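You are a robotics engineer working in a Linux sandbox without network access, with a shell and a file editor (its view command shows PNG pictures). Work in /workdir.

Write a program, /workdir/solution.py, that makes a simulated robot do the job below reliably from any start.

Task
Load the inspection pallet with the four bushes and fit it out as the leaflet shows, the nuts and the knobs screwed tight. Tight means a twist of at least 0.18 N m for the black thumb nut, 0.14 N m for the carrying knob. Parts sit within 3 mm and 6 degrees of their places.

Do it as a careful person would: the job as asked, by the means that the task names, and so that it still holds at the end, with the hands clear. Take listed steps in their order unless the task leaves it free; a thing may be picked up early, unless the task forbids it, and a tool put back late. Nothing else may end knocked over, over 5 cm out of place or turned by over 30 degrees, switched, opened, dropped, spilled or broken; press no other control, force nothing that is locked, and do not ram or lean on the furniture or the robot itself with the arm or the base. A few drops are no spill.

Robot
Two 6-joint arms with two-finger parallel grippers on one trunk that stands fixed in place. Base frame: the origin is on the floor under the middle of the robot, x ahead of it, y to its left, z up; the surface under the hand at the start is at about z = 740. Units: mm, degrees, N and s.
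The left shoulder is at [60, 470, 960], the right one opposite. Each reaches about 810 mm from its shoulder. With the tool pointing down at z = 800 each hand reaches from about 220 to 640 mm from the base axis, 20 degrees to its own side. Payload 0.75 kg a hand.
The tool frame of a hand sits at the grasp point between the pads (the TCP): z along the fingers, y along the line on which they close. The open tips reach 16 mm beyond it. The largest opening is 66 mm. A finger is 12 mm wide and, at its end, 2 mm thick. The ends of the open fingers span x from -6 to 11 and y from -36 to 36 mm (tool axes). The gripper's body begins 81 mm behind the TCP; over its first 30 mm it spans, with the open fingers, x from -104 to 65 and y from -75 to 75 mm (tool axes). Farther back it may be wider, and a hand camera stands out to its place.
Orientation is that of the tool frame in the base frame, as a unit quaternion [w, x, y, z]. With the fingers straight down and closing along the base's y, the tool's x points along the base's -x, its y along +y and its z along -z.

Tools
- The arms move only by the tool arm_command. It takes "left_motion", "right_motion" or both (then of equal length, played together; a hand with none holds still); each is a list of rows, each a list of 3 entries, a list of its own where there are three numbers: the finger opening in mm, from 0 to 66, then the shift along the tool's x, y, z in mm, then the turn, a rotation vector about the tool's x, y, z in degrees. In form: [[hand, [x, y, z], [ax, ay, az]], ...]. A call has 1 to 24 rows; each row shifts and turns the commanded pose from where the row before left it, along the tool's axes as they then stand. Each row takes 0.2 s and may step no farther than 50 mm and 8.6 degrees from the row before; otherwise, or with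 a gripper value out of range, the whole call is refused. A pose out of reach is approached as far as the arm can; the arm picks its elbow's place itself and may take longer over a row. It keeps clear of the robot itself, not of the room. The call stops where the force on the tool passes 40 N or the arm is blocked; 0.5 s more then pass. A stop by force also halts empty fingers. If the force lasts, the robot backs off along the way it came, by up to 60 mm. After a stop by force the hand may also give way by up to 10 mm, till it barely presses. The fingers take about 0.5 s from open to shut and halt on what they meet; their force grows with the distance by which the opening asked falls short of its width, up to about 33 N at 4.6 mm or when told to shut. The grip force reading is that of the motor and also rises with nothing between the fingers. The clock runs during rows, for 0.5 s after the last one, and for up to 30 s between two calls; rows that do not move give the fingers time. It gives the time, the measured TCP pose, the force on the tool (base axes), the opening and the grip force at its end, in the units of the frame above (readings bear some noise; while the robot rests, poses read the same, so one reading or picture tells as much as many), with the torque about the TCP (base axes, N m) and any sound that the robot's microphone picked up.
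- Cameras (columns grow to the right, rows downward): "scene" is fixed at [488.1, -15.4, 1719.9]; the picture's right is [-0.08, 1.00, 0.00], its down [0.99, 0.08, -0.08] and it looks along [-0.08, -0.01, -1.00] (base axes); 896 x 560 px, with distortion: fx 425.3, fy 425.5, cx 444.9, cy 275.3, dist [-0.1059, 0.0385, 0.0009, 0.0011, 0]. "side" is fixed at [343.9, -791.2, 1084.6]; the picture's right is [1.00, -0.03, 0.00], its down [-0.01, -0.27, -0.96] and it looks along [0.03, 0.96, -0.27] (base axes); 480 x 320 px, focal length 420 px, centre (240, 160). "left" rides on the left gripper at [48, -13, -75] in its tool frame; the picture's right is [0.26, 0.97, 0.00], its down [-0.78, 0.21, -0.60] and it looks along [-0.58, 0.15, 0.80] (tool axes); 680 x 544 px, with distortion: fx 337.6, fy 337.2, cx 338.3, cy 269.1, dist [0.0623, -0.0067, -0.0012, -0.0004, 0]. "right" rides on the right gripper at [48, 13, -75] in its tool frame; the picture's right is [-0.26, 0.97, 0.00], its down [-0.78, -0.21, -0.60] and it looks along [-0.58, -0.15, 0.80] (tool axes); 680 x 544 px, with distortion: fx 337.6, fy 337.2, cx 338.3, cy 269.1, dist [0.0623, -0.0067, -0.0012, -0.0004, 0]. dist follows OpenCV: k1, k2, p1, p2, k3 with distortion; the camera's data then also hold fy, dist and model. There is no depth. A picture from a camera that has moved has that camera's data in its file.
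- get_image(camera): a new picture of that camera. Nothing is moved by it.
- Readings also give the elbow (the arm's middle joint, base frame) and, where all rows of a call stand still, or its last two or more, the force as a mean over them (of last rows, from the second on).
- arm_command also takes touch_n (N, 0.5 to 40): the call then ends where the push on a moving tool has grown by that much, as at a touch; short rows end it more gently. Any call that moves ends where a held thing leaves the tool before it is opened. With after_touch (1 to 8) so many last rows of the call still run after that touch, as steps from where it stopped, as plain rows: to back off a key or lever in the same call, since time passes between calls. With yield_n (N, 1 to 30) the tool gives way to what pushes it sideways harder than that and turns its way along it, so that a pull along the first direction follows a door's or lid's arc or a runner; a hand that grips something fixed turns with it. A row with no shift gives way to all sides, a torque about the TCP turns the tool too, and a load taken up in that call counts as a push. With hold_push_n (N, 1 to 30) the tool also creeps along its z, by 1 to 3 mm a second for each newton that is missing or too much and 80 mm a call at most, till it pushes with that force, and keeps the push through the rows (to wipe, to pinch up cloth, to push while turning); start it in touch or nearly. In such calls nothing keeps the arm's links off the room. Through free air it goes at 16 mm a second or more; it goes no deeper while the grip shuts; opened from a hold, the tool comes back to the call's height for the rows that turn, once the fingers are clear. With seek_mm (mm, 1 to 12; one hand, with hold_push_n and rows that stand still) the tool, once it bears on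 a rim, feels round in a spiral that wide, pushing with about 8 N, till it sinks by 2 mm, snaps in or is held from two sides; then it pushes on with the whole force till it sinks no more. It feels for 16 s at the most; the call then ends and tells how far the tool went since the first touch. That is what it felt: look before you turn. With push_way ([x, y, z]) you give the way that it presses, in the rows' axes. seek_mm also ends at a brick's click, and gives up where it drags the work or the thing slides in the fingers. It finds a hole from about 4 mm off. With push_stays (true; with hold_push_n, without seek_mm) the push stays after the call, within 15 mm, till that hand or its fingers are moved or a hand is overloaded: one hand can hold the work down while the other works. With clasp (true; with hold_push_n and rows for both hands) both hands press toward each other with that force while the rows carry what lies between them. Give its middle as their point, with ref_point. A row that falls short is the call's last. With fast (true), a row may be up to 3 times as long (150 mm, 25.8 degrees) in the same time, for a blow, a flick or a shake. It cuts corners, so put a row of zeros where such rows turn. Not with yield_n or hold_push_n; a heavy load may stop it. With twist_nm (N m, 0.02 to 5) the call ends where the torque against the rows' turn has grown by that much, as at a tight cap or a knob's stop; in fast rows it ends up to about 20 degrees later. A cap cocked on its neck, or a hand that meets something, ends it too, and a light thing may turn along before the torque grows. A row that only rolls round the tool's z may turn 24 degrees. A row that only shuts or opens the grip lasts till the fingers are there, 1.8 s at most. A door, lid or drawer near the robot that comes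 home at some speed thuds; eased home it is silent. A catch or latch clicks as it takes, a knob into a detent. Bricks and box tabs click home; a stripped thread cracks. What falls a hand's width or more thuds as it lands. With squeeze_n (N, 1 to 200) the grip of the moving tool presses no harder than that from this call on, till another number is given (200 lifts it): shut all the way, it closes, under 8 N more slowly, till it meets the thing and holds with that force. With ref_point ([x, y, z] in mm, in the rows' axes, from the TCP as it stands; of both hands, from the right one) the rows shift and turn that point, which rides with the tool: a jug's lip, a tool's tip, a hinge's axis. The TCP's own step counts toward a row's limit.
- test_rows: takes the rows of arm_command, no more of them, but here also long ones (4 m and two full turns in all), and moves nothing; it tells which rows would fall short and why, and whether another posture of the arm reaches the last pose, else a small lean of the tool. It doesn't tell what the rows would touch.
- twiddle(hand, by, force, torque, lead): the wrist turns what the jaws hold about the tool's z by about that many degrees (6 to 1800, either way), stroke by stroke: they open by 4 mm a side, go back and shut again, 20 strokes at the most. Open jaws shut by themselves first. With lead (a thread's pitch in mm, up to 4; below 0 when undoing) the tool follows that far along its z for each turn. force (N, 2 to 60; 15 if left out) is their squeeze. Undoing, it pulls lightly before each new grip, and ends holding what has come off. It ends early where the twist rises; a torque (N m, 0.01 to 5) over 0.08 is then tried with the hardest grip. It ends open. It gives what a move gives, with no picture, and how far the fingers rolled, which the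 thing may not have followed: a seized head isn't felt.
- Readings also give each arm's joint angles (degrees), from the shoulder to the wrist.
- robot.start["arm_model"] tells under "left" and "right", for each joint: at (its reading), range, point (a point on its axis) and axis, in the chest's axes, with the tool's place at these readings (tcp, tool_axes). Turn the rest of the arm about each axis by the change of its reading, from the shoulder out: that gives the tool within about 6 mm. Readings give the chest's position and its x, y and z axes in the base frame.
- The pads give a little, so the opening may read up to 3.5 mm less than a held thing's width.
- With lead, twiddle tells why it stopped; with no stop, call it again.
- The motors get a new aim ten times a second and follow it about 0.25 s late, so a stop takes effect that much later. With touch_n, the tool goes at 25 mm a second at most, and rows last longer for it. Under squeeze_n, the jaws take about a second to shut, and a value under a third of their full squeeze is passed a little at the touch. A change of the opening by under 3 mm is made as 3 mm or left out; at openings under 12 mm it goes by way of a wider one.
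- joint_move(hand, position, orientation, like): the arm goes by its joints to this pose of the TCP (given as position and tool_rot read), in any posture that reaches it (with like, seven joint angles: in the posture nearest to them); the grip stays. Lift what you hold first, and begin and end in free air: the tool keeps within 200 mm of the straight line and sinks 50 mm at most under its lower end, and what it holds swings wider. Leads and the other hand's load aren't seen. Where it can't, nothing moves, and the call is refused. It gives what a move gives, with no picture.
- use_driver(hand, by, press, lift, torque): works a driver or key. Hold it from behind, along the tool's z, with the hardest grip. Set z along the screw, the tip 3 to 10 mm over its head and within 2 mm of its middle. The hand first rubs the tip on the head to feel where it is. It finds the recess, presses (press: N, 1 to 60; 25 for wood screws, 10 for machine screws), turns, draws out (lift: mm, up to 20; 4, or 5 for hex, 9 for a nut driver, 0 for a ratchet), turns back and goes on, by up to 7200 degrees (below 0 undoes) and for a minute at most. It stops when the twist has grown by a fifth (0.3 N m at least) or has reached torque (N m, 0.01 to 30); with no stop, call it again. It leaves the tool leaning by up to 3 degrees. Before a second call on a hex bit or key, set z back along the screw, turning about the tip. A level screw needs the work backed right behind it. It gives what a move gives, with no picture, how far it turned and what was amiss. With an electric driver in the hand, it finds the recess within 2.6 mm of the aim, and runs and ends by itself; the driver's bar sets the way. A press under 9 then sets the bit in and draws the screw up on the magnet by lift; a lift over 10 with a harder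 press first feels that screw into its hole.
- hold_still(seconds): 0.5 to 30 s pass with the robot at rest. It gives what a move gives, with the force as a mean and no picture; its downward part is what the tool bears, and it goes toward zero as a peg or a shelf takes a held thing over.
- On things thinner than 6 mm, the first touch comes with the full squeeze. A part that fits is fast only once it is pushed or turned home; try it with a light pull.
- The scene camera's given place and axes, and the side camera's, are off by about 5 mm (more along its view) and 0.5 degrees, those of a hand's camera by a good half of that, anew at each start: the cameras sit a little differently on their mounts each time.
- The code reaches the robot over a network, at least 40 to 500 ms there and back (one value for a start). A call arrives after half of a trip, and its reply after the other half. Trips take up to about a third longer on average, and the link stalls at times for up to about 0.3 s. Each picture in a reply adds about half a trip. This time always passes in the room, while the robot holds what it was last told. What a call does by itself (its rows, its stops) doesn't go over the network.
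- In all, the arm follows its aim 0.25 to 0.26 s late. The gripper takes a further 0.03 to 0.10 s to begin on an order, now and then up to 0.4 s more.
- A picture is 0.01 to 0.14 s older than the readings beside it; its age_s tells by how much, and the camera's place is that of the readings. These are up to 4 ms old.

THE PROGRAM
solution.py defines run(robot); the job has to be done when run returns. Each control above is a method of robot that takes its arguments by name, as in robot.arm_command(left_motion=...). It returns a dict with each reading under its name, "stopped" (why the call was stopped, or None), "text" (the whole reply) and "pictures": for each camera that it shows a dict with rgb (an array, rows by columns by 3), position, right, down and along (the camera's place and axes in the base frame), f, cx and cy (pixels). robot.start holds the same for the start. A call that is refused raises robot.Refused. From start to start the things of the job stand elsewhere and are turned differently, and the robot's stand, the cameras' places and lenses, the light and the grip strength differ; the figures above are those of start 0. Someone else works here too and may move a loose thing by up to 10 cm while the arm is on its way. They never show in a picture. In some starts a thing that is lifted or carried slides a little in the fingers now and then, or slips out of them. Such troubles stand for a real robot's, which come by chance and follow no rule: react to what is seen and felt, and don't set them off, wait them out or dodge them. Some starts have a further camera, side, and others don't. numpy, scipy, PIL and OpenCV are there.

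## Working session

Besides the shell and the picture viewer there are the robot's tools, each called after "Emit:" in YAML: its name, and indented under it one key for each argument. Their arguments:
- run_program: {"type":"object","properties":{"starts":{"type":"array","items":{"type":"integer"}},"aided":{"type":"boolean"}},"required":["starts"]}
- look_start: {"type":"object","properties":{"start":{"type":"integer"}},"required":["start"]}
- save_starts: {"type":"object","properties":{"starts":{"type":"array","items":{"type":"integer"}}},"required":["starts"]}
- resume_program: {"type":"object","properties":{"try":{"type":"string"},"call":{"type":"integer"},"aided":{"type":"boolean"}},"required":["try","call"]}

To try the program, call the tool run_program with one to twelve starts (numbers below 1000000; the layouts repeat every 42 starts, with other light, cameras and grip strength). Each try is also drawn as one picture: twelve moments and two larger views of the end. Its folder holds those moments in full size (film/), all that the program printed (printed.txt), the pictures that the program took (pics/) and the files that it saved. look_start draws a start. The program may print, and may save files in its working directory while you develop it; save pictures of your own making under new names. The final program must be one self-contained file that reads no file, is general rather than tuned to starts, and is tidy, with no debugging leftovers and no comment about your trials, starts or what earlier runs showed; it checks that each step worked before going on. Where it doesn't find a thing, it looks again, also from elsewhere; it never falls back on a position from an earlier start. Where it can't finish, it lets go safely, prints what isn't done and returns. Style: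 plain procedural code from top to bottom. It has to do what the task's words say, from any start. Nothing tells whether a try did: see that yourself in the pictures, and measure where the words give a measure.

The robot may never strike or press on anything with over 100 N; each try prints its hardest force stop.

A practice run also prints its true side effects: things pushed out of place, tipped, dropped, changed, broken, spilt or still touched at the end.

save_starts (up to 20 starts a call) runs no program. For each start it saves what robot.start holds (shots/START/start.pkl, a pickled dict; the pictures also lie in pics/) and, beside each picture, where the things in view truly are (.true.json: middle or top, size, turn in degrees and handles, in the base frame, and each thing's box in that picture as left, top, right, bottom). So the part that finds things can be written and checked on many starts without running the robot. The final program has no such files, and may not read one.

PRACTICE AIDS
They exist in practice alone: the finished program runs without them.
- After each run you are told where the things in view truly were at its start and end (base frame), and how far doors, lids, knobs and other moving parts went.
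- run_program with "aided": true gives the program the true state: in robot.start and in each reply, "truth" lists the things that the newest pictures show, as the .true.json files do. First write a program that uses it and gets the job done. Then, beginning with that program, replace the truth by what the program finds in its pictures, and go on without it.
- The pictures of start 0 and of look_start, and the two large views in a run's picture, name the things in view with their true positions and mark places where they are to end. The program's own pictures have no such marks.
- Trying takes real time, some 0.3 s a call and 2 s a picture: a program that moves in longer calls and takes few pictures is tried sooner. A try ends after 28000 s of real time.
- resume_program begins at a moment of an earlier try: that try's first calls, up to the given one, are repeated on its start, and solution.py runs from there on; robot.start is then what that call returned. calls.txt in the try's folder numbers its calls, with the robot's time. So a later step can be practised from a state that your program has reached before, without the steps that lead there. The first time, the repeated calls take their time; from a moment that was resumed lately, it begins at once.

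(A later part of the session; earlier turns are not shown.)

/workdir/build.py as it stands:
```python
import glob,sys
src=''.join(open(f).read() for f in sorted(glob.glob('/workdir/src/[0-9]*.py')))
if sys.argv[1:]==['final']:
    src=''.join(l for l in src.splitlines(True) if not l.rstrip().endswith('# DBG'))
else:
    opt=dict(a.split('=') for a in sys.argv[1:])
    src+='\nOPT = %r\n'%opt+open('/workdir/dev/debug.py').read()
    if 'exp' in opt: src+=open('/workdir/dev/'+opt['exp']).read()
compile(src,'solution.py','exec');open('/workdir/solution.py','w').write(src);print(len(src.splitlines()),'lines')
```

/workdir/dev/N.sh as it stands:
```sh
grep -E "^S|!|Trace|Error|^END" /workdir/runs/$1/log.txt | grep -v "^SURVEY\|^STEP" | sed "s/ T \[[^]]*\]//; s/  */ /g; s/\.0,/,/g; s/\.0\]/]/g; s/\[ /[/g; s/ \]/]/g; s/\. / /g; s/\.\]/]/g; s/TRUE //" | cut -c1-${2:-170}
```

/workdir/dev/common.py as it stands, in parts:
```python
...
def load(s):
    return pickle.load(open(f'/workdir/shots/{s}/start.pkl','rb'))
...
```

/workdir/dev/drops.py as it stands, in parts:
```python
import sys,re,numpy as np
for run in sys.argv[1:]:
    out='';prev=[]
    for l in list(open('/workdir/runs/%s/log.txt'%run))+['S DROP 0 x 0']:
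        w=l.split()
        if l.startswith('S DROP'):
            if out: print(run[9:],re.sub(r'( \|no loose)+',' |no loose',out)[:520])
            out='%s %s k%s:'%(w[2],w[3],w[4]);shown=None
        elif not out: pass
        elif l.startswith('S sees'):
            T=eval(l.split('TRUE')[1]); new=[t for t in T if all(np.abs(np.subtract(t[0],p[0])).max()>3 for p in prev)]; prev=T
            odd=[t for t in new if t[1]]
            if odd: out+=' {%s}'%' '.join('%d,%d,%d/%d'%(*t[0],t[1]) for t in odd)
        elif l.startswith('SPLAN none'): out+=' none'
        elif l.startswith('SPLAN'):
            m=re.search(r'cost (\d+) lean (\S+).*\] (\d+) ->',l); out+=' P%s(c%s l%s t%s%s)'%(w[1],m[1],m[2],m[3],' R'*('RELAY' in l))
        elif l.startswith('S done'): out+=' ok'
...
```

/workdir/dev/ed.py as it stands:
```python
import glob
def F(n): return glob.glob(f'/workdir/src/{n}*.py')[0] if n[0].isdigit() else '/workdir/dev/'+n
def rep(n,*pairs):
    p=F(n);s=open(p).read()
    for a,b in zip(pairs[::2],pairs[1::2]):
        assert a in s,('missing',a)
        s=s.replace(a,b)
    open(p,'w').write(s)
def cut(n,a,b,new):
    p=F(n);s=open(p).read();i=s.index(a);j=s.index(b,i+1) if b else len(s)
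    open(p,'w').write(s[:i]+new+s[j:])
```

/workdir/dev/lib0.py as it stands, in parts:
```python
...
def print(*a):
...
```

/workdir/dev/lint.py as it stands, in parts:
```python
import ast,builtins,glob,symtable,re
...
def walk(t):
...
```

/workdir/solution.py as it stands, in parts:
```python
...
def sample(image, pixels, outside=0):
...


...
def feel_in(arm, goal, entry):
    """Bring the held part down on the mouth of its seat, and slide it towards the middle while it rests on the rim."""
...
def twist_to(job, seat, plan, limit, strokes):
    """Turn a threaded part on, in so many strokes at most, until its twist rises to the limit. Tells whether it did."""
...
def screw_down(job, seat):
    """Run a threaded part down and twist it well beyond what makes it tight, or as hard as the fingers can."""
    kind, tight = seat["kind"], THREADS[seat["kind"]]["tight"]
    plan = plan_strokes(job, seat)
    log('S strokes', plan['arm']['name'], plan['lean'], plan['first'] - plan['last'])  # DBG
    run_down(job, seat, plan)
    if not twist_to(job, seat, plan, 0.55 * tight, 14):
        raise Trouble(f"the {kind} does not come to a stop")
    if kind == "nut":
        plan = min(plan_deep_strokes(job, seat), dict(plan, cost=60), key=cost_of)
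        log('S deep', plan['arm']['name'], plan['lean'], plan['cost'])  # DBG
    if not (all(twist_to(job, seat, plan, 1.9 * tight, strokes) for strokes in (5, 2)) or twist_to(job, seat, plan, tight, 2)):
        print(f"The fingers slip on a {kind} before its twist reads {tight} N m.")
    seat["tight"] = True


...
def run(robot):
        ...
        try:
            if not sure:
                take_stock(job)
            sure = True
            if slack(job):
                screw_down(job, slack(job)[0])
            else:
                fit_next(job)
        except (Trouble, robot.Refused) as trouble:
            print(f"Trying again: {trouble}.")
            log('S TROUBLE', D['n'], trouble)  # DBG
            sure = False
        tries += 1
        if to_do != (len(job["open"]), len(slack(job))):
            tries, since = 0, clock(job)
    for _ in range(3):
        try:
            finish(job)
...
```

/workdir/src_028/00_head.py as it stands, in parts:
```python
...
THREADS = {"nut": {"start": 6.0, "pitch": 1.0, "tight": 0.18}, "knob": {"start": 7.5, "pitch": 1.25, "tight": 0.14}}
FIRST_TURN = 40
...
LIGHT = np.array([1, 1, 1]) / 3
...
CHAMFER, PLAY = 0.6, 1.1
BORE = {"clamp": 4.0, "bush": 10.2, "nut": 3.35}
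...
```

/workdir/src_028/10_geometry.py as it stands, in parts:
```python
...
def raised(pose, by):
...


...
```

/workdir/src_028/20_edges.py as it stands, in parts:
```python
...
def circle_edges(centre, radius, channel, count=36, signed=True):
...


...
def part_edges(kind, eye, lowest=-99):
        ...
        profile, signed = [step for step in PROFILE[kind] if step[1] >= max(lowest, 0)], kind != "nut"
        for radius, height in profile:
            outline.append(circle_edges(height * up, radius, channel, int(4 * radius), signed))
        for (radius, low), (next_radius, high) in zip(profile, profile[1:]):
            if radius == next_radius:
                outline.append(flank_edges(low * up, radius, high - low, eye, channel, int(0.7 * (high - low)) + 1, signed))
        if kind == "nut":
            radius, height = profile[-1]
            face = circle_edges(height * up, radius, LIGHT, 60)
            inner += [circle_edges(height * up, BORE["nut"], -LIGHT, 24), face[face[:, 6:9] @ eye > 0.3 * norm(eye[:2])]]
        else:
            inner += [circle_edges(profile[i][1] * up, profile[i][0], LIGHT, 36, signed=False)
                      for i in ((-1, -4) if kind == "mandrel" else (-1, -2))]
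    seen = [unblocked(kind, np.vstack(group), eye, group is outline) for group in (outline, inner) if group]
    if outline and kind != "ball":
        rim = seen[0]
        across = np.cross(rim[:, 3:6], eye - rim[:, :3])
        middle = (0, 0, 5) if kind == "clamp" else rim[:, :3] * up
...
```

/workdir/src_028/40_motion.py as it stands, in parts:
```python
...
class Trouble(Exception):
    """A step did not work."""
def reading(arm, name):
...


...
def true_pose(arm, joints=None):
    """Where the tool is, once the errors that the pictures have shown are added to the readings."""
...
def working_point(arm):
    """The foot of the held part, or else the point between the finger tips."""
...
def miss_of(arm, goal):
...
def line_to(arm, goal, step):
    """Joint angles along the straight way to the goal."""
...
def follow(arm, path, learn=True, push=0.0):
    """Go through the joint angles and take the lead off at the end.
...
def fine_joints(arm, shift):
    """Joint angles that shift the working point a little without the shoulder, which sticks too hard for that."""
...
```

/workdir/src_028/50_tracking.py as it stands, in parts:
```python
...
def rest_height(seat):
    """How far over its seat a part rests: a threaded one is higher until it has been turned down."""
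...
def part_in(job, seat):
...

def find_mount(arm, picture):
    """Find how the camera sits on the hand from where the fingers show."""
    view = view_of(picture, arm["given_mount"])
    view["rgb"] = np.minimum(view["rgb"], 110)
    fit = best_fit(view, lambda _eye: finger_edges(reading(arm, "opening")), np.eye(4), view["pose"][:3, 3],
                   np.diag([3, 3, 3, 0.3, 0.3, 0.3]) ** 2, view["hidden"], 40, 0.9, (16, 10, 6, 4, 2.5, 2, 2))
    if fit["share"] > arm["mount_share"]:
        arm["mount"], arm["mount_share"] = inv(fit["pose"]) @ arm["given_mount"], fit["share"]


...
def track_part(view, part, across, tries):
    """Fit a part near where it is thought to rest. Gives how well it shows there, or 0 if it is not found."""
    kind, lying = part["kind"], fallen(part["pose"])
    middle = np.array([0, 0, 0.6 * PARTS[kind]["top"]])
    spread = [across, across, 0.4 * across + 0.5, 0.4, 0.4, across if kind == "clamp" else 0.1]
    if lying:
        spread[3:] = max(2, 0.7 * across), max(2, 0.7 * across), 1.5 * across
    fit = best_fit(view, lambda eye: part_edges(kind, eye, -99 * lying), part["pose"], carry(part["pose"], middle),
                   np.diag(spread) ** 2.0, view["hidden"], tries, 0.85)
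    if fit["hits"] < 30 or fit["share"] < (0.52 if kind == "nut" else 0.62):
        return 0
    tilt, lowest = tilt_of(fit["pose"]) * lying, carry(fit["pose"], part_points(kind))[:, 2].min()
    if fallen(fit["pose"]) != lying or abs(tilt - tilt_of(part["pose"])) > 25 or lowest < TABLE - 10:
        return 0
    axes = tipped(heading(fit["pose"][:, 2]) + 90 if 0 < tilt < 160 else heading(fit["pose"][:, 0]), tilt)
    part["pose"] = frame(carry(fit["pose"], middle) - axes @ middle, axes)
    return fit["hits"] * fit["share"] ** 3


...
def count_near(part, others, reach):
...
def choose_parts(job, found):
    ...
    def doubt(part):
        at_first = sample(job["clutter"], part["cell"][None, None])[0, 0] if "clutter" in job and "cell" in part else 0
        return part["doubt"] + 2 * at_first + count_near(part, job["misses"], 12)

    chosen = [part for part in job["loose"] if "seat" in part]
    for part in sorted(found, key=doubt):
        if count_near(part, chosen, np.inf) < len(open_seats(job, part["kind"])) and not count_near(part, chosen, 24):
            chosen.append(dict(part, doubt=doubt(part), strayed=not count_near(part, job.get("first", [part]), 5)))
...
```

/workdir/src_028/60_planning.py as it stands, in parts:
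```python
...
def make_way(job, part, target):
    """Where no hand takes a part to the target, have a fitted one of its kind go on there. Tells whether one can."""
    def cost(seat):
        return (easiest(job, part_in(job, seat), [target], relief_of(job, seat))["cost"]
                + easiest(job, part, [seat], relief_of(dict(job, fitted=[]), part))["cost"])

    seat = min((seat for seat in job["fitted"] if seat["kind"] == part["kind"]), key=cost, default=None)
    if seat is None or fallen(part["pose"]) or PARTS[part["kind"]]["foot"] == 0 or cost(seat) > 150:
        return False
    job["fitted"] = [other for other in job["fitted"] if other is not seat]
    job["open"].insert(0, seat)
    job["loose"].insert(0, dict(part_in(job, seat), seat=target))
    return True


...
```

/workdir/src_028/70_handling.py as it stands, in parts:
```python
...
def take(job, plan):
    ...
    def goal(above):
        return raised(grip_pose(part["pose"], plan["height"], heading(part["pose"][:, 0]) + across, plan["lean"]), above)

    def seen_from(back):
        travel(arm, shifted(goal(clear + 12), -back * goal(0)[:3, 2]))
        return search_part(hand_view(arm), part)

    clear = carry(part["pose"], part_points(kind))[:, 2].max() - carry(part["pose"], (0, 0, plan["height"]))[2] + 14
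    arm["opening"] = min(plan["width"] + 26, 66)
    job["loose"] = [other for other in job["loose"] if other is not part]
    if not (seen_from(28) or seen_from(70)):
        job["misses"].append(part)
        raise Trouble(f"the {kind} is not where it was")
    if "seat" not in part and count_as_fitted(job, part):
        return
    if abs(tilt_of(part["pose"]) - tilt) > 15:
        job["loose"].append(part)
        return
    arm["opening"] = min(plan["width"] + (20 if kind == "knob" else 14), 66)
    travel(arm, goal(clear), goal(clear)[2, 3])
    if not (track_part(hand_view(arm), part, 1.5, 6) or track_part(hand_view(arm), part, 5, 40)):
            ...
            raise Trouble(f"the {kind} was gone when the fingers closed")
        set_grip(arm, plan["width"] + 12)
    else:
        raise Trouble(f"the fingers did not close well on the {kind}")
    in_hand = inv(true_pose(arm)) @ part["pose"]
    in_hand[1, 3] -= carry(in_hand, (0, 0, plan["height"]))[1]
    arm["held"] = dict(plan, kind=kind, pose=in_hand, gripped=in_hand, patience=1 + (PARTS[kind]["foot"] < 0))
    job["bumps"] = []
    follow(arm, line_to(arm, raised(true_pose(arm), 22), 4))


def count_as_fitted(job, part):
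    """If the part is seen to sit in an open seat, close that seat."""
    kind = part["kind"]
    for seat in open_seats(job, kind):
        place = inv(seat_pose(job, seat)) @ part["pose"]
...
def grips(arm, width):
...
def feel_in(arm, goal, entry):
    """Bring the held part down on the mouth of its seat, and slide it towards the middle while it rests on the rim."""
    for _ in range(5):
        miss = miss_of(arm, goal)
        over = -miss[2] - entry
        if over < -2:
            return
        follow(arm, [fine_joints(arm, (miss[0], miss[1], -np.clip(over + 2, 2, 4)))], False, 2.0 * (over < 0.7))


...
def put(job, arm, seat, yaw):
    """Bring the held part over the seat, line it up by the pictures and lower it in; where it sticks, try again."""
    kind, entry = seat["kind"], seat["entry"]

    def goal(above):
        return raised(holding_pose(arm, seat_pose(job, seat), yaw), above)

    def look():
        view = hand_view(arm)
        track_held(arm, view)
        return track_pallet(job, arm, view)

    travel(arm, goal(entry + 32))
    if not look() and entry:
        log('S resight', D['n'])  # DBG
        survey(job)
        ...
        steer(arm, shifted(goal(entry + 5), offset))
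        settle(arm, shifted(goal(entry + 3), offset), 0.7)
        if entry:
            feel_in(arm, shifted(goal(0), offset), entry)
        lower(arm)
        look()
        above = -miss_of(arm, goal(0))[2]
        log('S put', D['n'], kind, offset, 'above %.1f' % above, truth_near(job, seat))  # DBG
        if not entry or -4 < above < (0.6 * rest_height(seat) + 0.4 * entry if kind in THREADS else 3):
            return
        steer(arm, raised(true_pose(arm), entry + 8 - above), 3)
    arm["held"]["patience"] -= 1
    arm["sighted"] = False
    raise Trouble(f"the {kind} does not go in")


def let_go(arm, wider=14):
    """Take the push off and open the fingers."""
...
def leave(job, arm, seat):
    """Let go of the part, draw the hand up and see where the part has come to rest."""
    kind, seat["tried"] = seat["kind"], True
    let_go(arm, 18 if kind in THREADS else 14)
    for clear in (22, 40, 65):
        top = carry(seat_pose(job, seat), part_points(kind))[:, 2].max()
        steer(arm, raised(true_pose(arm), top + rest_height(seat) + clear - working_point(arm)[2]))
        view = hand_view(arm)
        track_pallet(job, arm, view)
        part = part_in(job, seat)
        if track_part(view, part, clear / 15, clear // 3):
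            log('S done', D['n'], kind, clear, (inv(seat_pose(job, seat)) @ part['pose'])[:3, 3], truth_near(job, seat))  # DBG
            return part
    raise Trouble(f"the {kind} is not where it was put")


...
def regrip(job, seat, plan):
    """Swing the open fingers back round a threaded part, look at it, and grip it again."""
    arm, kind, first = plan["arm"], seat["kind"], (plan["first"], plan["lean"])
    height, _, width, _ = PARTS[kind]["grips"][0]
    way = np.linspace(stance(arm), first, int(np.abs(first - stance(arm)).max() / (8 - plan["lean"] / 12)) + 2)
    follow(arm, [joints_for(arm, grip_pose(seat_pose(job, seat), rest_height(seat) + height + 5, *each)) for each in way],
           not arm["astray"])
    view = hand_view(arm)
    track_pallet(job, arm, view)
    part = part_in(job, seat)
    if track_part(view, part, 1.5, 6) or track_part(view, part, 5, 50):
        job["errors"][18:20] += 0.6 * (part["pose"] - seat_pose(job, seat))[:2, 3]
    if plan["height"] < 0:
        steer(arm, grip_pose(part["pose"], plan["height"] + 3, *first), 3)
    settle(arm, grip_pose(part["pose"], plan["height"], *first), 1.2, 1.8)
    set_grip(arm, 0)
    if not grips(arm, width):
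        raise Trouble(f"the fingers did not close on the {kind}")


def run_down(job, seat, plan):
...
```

```bash
cd /workdir; cat > /tmp/e3.py <<'EOF'
exec(open('/workdir/dev/ed.py').read())
rep('20','''            face = circle_edges(height * up, radius, LIGHT, 60)
            inner += [circle_edges(height * up, BORE["nut"], -LIGHT, 24), face''','''            face = circle_edges((height - CHAMFER / 2) * up, radius + CHAMFER / 2, LIGHT, 60)
            face[:, 13] = CHAMFER
            inner += [circle_edges(height * up, BORE["nut"], -LIGHT, 40), face''')
rep('50','(0.52 if kind == "nut" else 0.62)','(0.49 if kind == "nut" else 0.62)',
'''def find_mount(arm, picture):''','''def reopen(job, seat):
    seat["turned"] = 0.0
    job["fitted"] = [other for other in job["fitted"] if other is not seat]
    job["open"].insert(0, seat)


def find_mount(arm, picture):''')
rep('60','''    job["fitted"] = [other for other in job["fitted"] if other is not seat]
    job["open"].insert(0, seat)
''','''    reopen(job, seat)
''')
rep('70','''    job["loose"] = [other for other in job["loose"] if other is not part]
    if not (seen_from(28)''','''    job["loose"] = [other for other in job["loose"] if other is not part]
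    seated = [part_in(job, seat) for seat in job["open"] if seat.get("tried") and count_near(part, [part_in(job, seat)], 12)]
    part["strayed"] = part.get("strayed") and not seated
    if not (seen_from(28)''',
'''    follow(arm, line_to(arm, raised(true_pose(arm), 22), 4))
''','''    follow(arm, line_to(arm, raised(true_pose(arm), 22), 4))
    if reading(arm, "ft_force")[2] < -9 and miss_of(arm, goal(22))[2] > 10:
        follow(arm, line_to(arm, goal(0), 4), False)
        let_go(arm)
        if not (seated and kind in THREADS and count_as_fitted(job, seated[0])):
            raise Trouble(f"the {kind} does not lift")
''',
'''    for _ in range(5):
        miss = miss_of(arm, goal)
        over = -miss[2] - entry
        if over < -2:
            return
        follow(arm, [fine_joints(arm, (miss[0], miss[1], -np.clip(over + 2, 2, 4)))], False, 2.0 * (over < 0.7))
''','''    short, target = np.zeros(3), working_point(arm)
    for _ in range(6):
        miss = miss_of(arm, goal)
        over = -miss[2] - entry
        if over < -2:
            return
        short = np.clip(short + 0.45 * (target - working_point(arm)) * (1, 1, over > 0.7), -2.5, (2.5, 2.5, 0))
        shift = np.array([miss[0], miss[1], -np.clip(over + 2, 2, 4)])
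        target = working_point(arm) + shift
        follow(arm, [fine_joints(arm, shift + short)], False, 2.0 * (over < 0.7))
''',
'''    """Bring the held part over the seat, line it up by the pictures and lower it in; where it sticks, try again."""
    kind, entry = seat["kind"], seat["entry"]
''','''    """Bring the held part over the seat, line it up by the pictures and lower it in; where it sticks, try again.

    From the second try on it is enough that a peg is well inside its hole, for it slides home once it is let go.
    """
    kind, entry = seat["kind"], seat["entry"]
    allowed = 0.6 * rest_height(seat) + 0.4 * entry if kind in THREADS else 3
''',
'''        if not entry or -4 < above < (0.6 * rest_height(seat) + 0.4 * entry if kind in THREADS else 3):
            return
''','''        if not entry or -4 < above < allowed:
            return
        allowed = allowed if kind in THREADS else min(allowed + 4, 8.5)
''',
'''    """Let go of the part, draw the hand up and see where the part has come to rest."""''',
'''    """Let go of the part, draw the hand up and see where it rests. One that is on its thread is also felt later."""''',
'''            return part
    raise Trouble(f"the {kind} is not where it was put")
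''','''            return part
    if not rest_height(seat):
        raise Trouble(f"the {kind} is not where it was put")
    return part
''',
'''    if track_part(view, part, 1.5, 6) or track_part(view, part, 5, 50):
        job["errors"]''','''    seen = track_part(view, part, 1.5, 6) or track_part(view, part, 5, 50)
    if seen:
        job["errors"]''',
'''    if not grips(arm, width):
        raise Trouble(f"the fingers did not close on the {kind}")''','''    if not grips(arm, width):
        if not seen and seat["turned"] < 2 * FIRST_TURN:
            reopen(job, seat)
        raise Trouble(f"the fingers did not close on the {kind}")''')
EOF
python3 /tmp/e3.py; python3 build.py final; python3 dev/lint.py | grep -v "unused local"
```

```text
1665 lines
unused run
long lines [] 1665
```

```bash
cd /workdir; grep -H "^S put" runs/02[4-8]_start*/log.txt | sed 's/runs.//; s/.log.txt:S put//' | awk '{for(i=1;i<=NF;i++) if($i=="above") a=$(i+1); if(($3=="mandrel"||$3=="ball"||$3=="bush"||$3=="clamp") && a>3 && a<10.6) print}' | sed 's/  */ /g' | cut -c1-130 | head -40; python3 dev/drops.py 028_start138 028_start164 2>&1 | tail -5; bash dev/N.sh 028_start138 150 | sed -n 16,48p
```

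```text
024_start13 180 clamp [0. 0. 0.] above 3.8 TRUE [-0. 0.9 0. ] yaw -178 tilt 6 pal 496 -84 -86
024_start14 108 bush [0. 0. 0.] above 3.1 TRUE [ 2.9 3.3 -4. ] yaw -115 tilt 17 pal 462 78 -84
025_start29 1104 bush [-1.56 -0.9 0. ] above 5.4 TRUE [ 0. -0.3 3. ] yaw 163 tilt 7 pal 420 -197 -108
025_start29 1116 bush [-0. -1.8 0. ] above 3.6 TRUE [1. 3.2 0. ] yaw 163 tilt 8 pal 420 -197 -108
028_start135 98 mandrel [0. 0. 0.] above 10.3 
028_start163 1635 ball [0. 0. 0.] above 8.4 
028_start163 1644 ball [0.71 0.71 0. ] above 6.0 
028_start163 1661 ball [-0.71 0.71 0. ] above 8.2 
SPLAN 168 bush 44 left cost 17 lean 20 take -31 put -15 [564 164 740] 0 -> [-42 36 8] 0 1.3s
 ! 177 arm_command stopped in row 7 (left hand): the held thing left the tool; the commanded pose is now the measured one ['stopped in row 7 (left han
S TROUBLE 177 stopped in row 7 (left hand): the held thing left the tool
SPLAN 184 bush 44 left cost 17 lean 20 take -31 put -15 [564 165 740] 0 -> [-42 36 8] 0 1.2s
S TROUBLE 190 the bush is not where it was
SPLAN 194 bush 44 left cost 17 lean 20 take -26 put -15 [604 206 740] 0 -> [-42 36 8] 0 0.4s
S put 220 bush [0 0 0] above 0.0 
S done 224 bush 22 [0.44 -0.85 0] 
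SPLAN 224 bush 44 left cost 26 lean 28 take -104 put -44 [411 232 740] 0 -> [42 -36 8] 0 0.6s
S put 249 bush [0 0 0] above 0.6 
S done 253 bush 22 [-0.41 1.43 0.32] 
SPLAN 253 bush 44 right cost 46 lean 40 take 62 put 2 [392 163 740] 0 -> [42 36 8] 0 0.2s
S put 284 bush [0 0 0] above 0.5 
S done 288 bush 22 [-0.96 -0.25 0.35] 
SPLAN 288 clamp 18 right cost 18 lean 4 take 14 put 7 [313 -15 740] 0 -> [42 0 30] 0 0.1s
S put 317 clamp [0 0 0] above -0.4 
S done 321 clamp 22 [0.56 -0.53 0.1] 
SPLAN 321 clamp 50 left cost 24 lean 16 take 212 put 277 [300 226 740] 0 -> [-42 0 30] 0 0.0s
S put 354 clamp [0 0 0] above 0.5 
S done 358 clamp 22 [-0.71 0.7 0.37] 
SPLAN 358 nut 26 right cost 18 lean 4 take 49 put 64 [307 -190 740] 0 -> [42 0 40] 0 0.8s
 ! 371 arm_command stopped in row 5 (right hand): the held thing left the tool; the commanded pose is now the measured one ['stopped in row 5 (right h
S TROUBLE 371 stopped in row 5 (right hand): the held thing left the tool
SPLAN 378 nut 26 right cost 18 lean 4 take 48 put 64 [310 -195 740] 0 -> [42 0 40] 0 0.3s
S put 400 nut [0 0 0] above 6.4 
S stroke 401 None None 13 tw 0.01 [-0.7 -1.5 6.4] F [1 0.6 1.5] g 24.6/33 
S stroke 402 None None 26 tw 0.05 [-0.5 -1.2 6.3] F [0.7 -0.1 3.5] g 24.6/33 
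S stroke 403 None None 39 tw 0.05 [-0.6 -1.1 6.2] F [-1.4 -1.4 4.2] g 24.6/33 
S done 407 nut 22 [-0.74 0 6.41] 
S strokes right 8 200.0
S back 416 [0.05 0.11 0]
S stroke 417 None None 106 tw 0.02 [0.8 0.6 14.9] F [4.6 2.5 0.1] g 24.8/33 
S stroke 418 None None 173 tw 0.03 [0.2 -0.4 14.8] F [1.2 0.2 0.3] g 24.8/33 
```

```bash
cd /workdir; cat > /tmp/e4.py <<'EOF'
exec(open('/workdir/dev/ed.py').read())
rep('70','''    if not (all(twist_to(job, seat, plan, 1.9 * tight, strokes) for strokes in (5, 2)) or twist_to(job, seat, plan, tight, 2)):
        print(f"The fingers slip on a {kind} before its twist reads {tight} N m.")
''','''    if all(twist_to(job, seat, plan, 1.9 * tight, strokes) for strokes in (5, 2)):
        print(f"A {kind} is tight: its twist reached {1.9 * tight:.2f} N m.")
    elif twist_to(job, seat, plan, tight, 2):
        print(f"A {kind} is as tight as the fingers can make it: its twist reached {tight} N m.")
    else:
        print(f"Not done: the fingers slip on a {kind} before its twist reaches {tight} N m.")
''')
rep('80','''        except (Trouble, robot.Refused) as trouble:
            print(f"Trying again''','''        except (Trouble, robot.Refused, np.linalg.LinAlgError, cv2.error) as trouble:
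            print(f"Trying again''')
EOF
python3 /tmp/e4.py; python3 build.py final; python3 dev/lint.py; grep -n "log(\|D\[\|truth\|open(" solution.py | grep -v "reopen\|def open"; grep -n "#" solution.py | grep -v "# -----" | cut -c1-150
cat > /tmp/t18.py <<'EOF'
exec(open('/workdir/solution.py').read())
import pickle
job=pickle.load(open('/workdir/runs/028_start135/job_0067.pkl','rb'))
for a in job['arms']: a['errors']=job['errors'][a['first']:a['first']+9]
arm=job['arms'][0]
def follow(arm,path,*a): arm['joints']=path[-1]+np.array([0,0,-.4,0,0,0]); print(miss_of(arm,goal).round(1))
goal=raised(true_pose(arm),-15); feel_in(arm,goal,12)
EOF
python3 /tmp/t18.py; python3 -c "
import random; random.seed(); s=random.sample(range(200,5000),8); print(s,[x%42 for x in s])"; cp -r src src_029; cp solution.py sol_029.py
```

```text
1669 lines
unused local finger_points opening
unused local finger_points side
unused local finger_points inner
unused local finger_points outer
unused local part_points lowest
unused local foot_of view
unused local joint_slopes pivot
unused local joint_slopes back
unused local open_seats kind
unused local search_part spot
unused local find_furniture side
unused local find_furniture y
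unused local relief_of without
unused local hand_points arm
unused local plan_move reliefs
unused local plan_move points
unused local lays tilt
unused local plan_part seat
unused local plan_strokes reliefs
unused local plan_strokes points
unused local stroke begin
unused local stroke whole
unused local regrip height
unused run
long lines [] 1669
449:    return (np.asarray(points, float)[..., 1::-1] - GRID[0, 0, 1::-1]) / CELL
463:    point = GRID[0, 0] + (CELL * cell[1], CELL * cell[0], 0)
471:    level = np.log(sample(view["rgb"], pixels) + 8)
1175:    spots, chosen = GRID[room] * (1, 1, 0) + (0, 0, TABLE), []
10:# The robot (mm, degrees).
15:# Each joint: how far it trails its command for friction, how far it droops, how quickly it takes up its lead against
16:# friction, by what part of a row it lags behind the quickest joint, and its stiffness in N m a degree.
22:# In the tool frame: the finger tips, and the point between them that is set on a part's axis.
24:# Sections through a finger: z, least x, greatest x, inner and outer y beyond half the opening.
27:# The pallet, in its own frame: x along it, z = 0 on its top.
38:# The parts in the leaflet's order. level: height of the seat over the pallet; entry: how far over its seat a part meets
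39:# its hole or stud; foot, top: heights on the part; grips: height, heading on the part, width and how unwelcome it is.
50:# Threaded parts: how far over the seat the thread takes, its pitch, and the twist that makes them tight (N m).
53:# The tilts at which a part that has fallen rests on a flat top, the one that is easiest to stand up first,
54:# and further tilts at which it may be propped on something.
58:# Colour channels in which an edge is sought, as weights of red, green and blue.
62:# Round parts as (radius, height) from their seat upwards.
75:# A part from above: colour, least and greatest area, width, height of the middle of what shows, how odd a look it is.
[ -1.3   1.7 -13.5]
[ -0.8   0.9 -11.4]
[ -0.5   0.5 -10.8]
[ -0.3   0.3 -10.2]
[-0.1  0.2 -9.5]
[1211, 4614, 924, 3456, 4534, 501, 4878, 3273] [35, 36, 0, 12, 40, 39, 6, 39]
```

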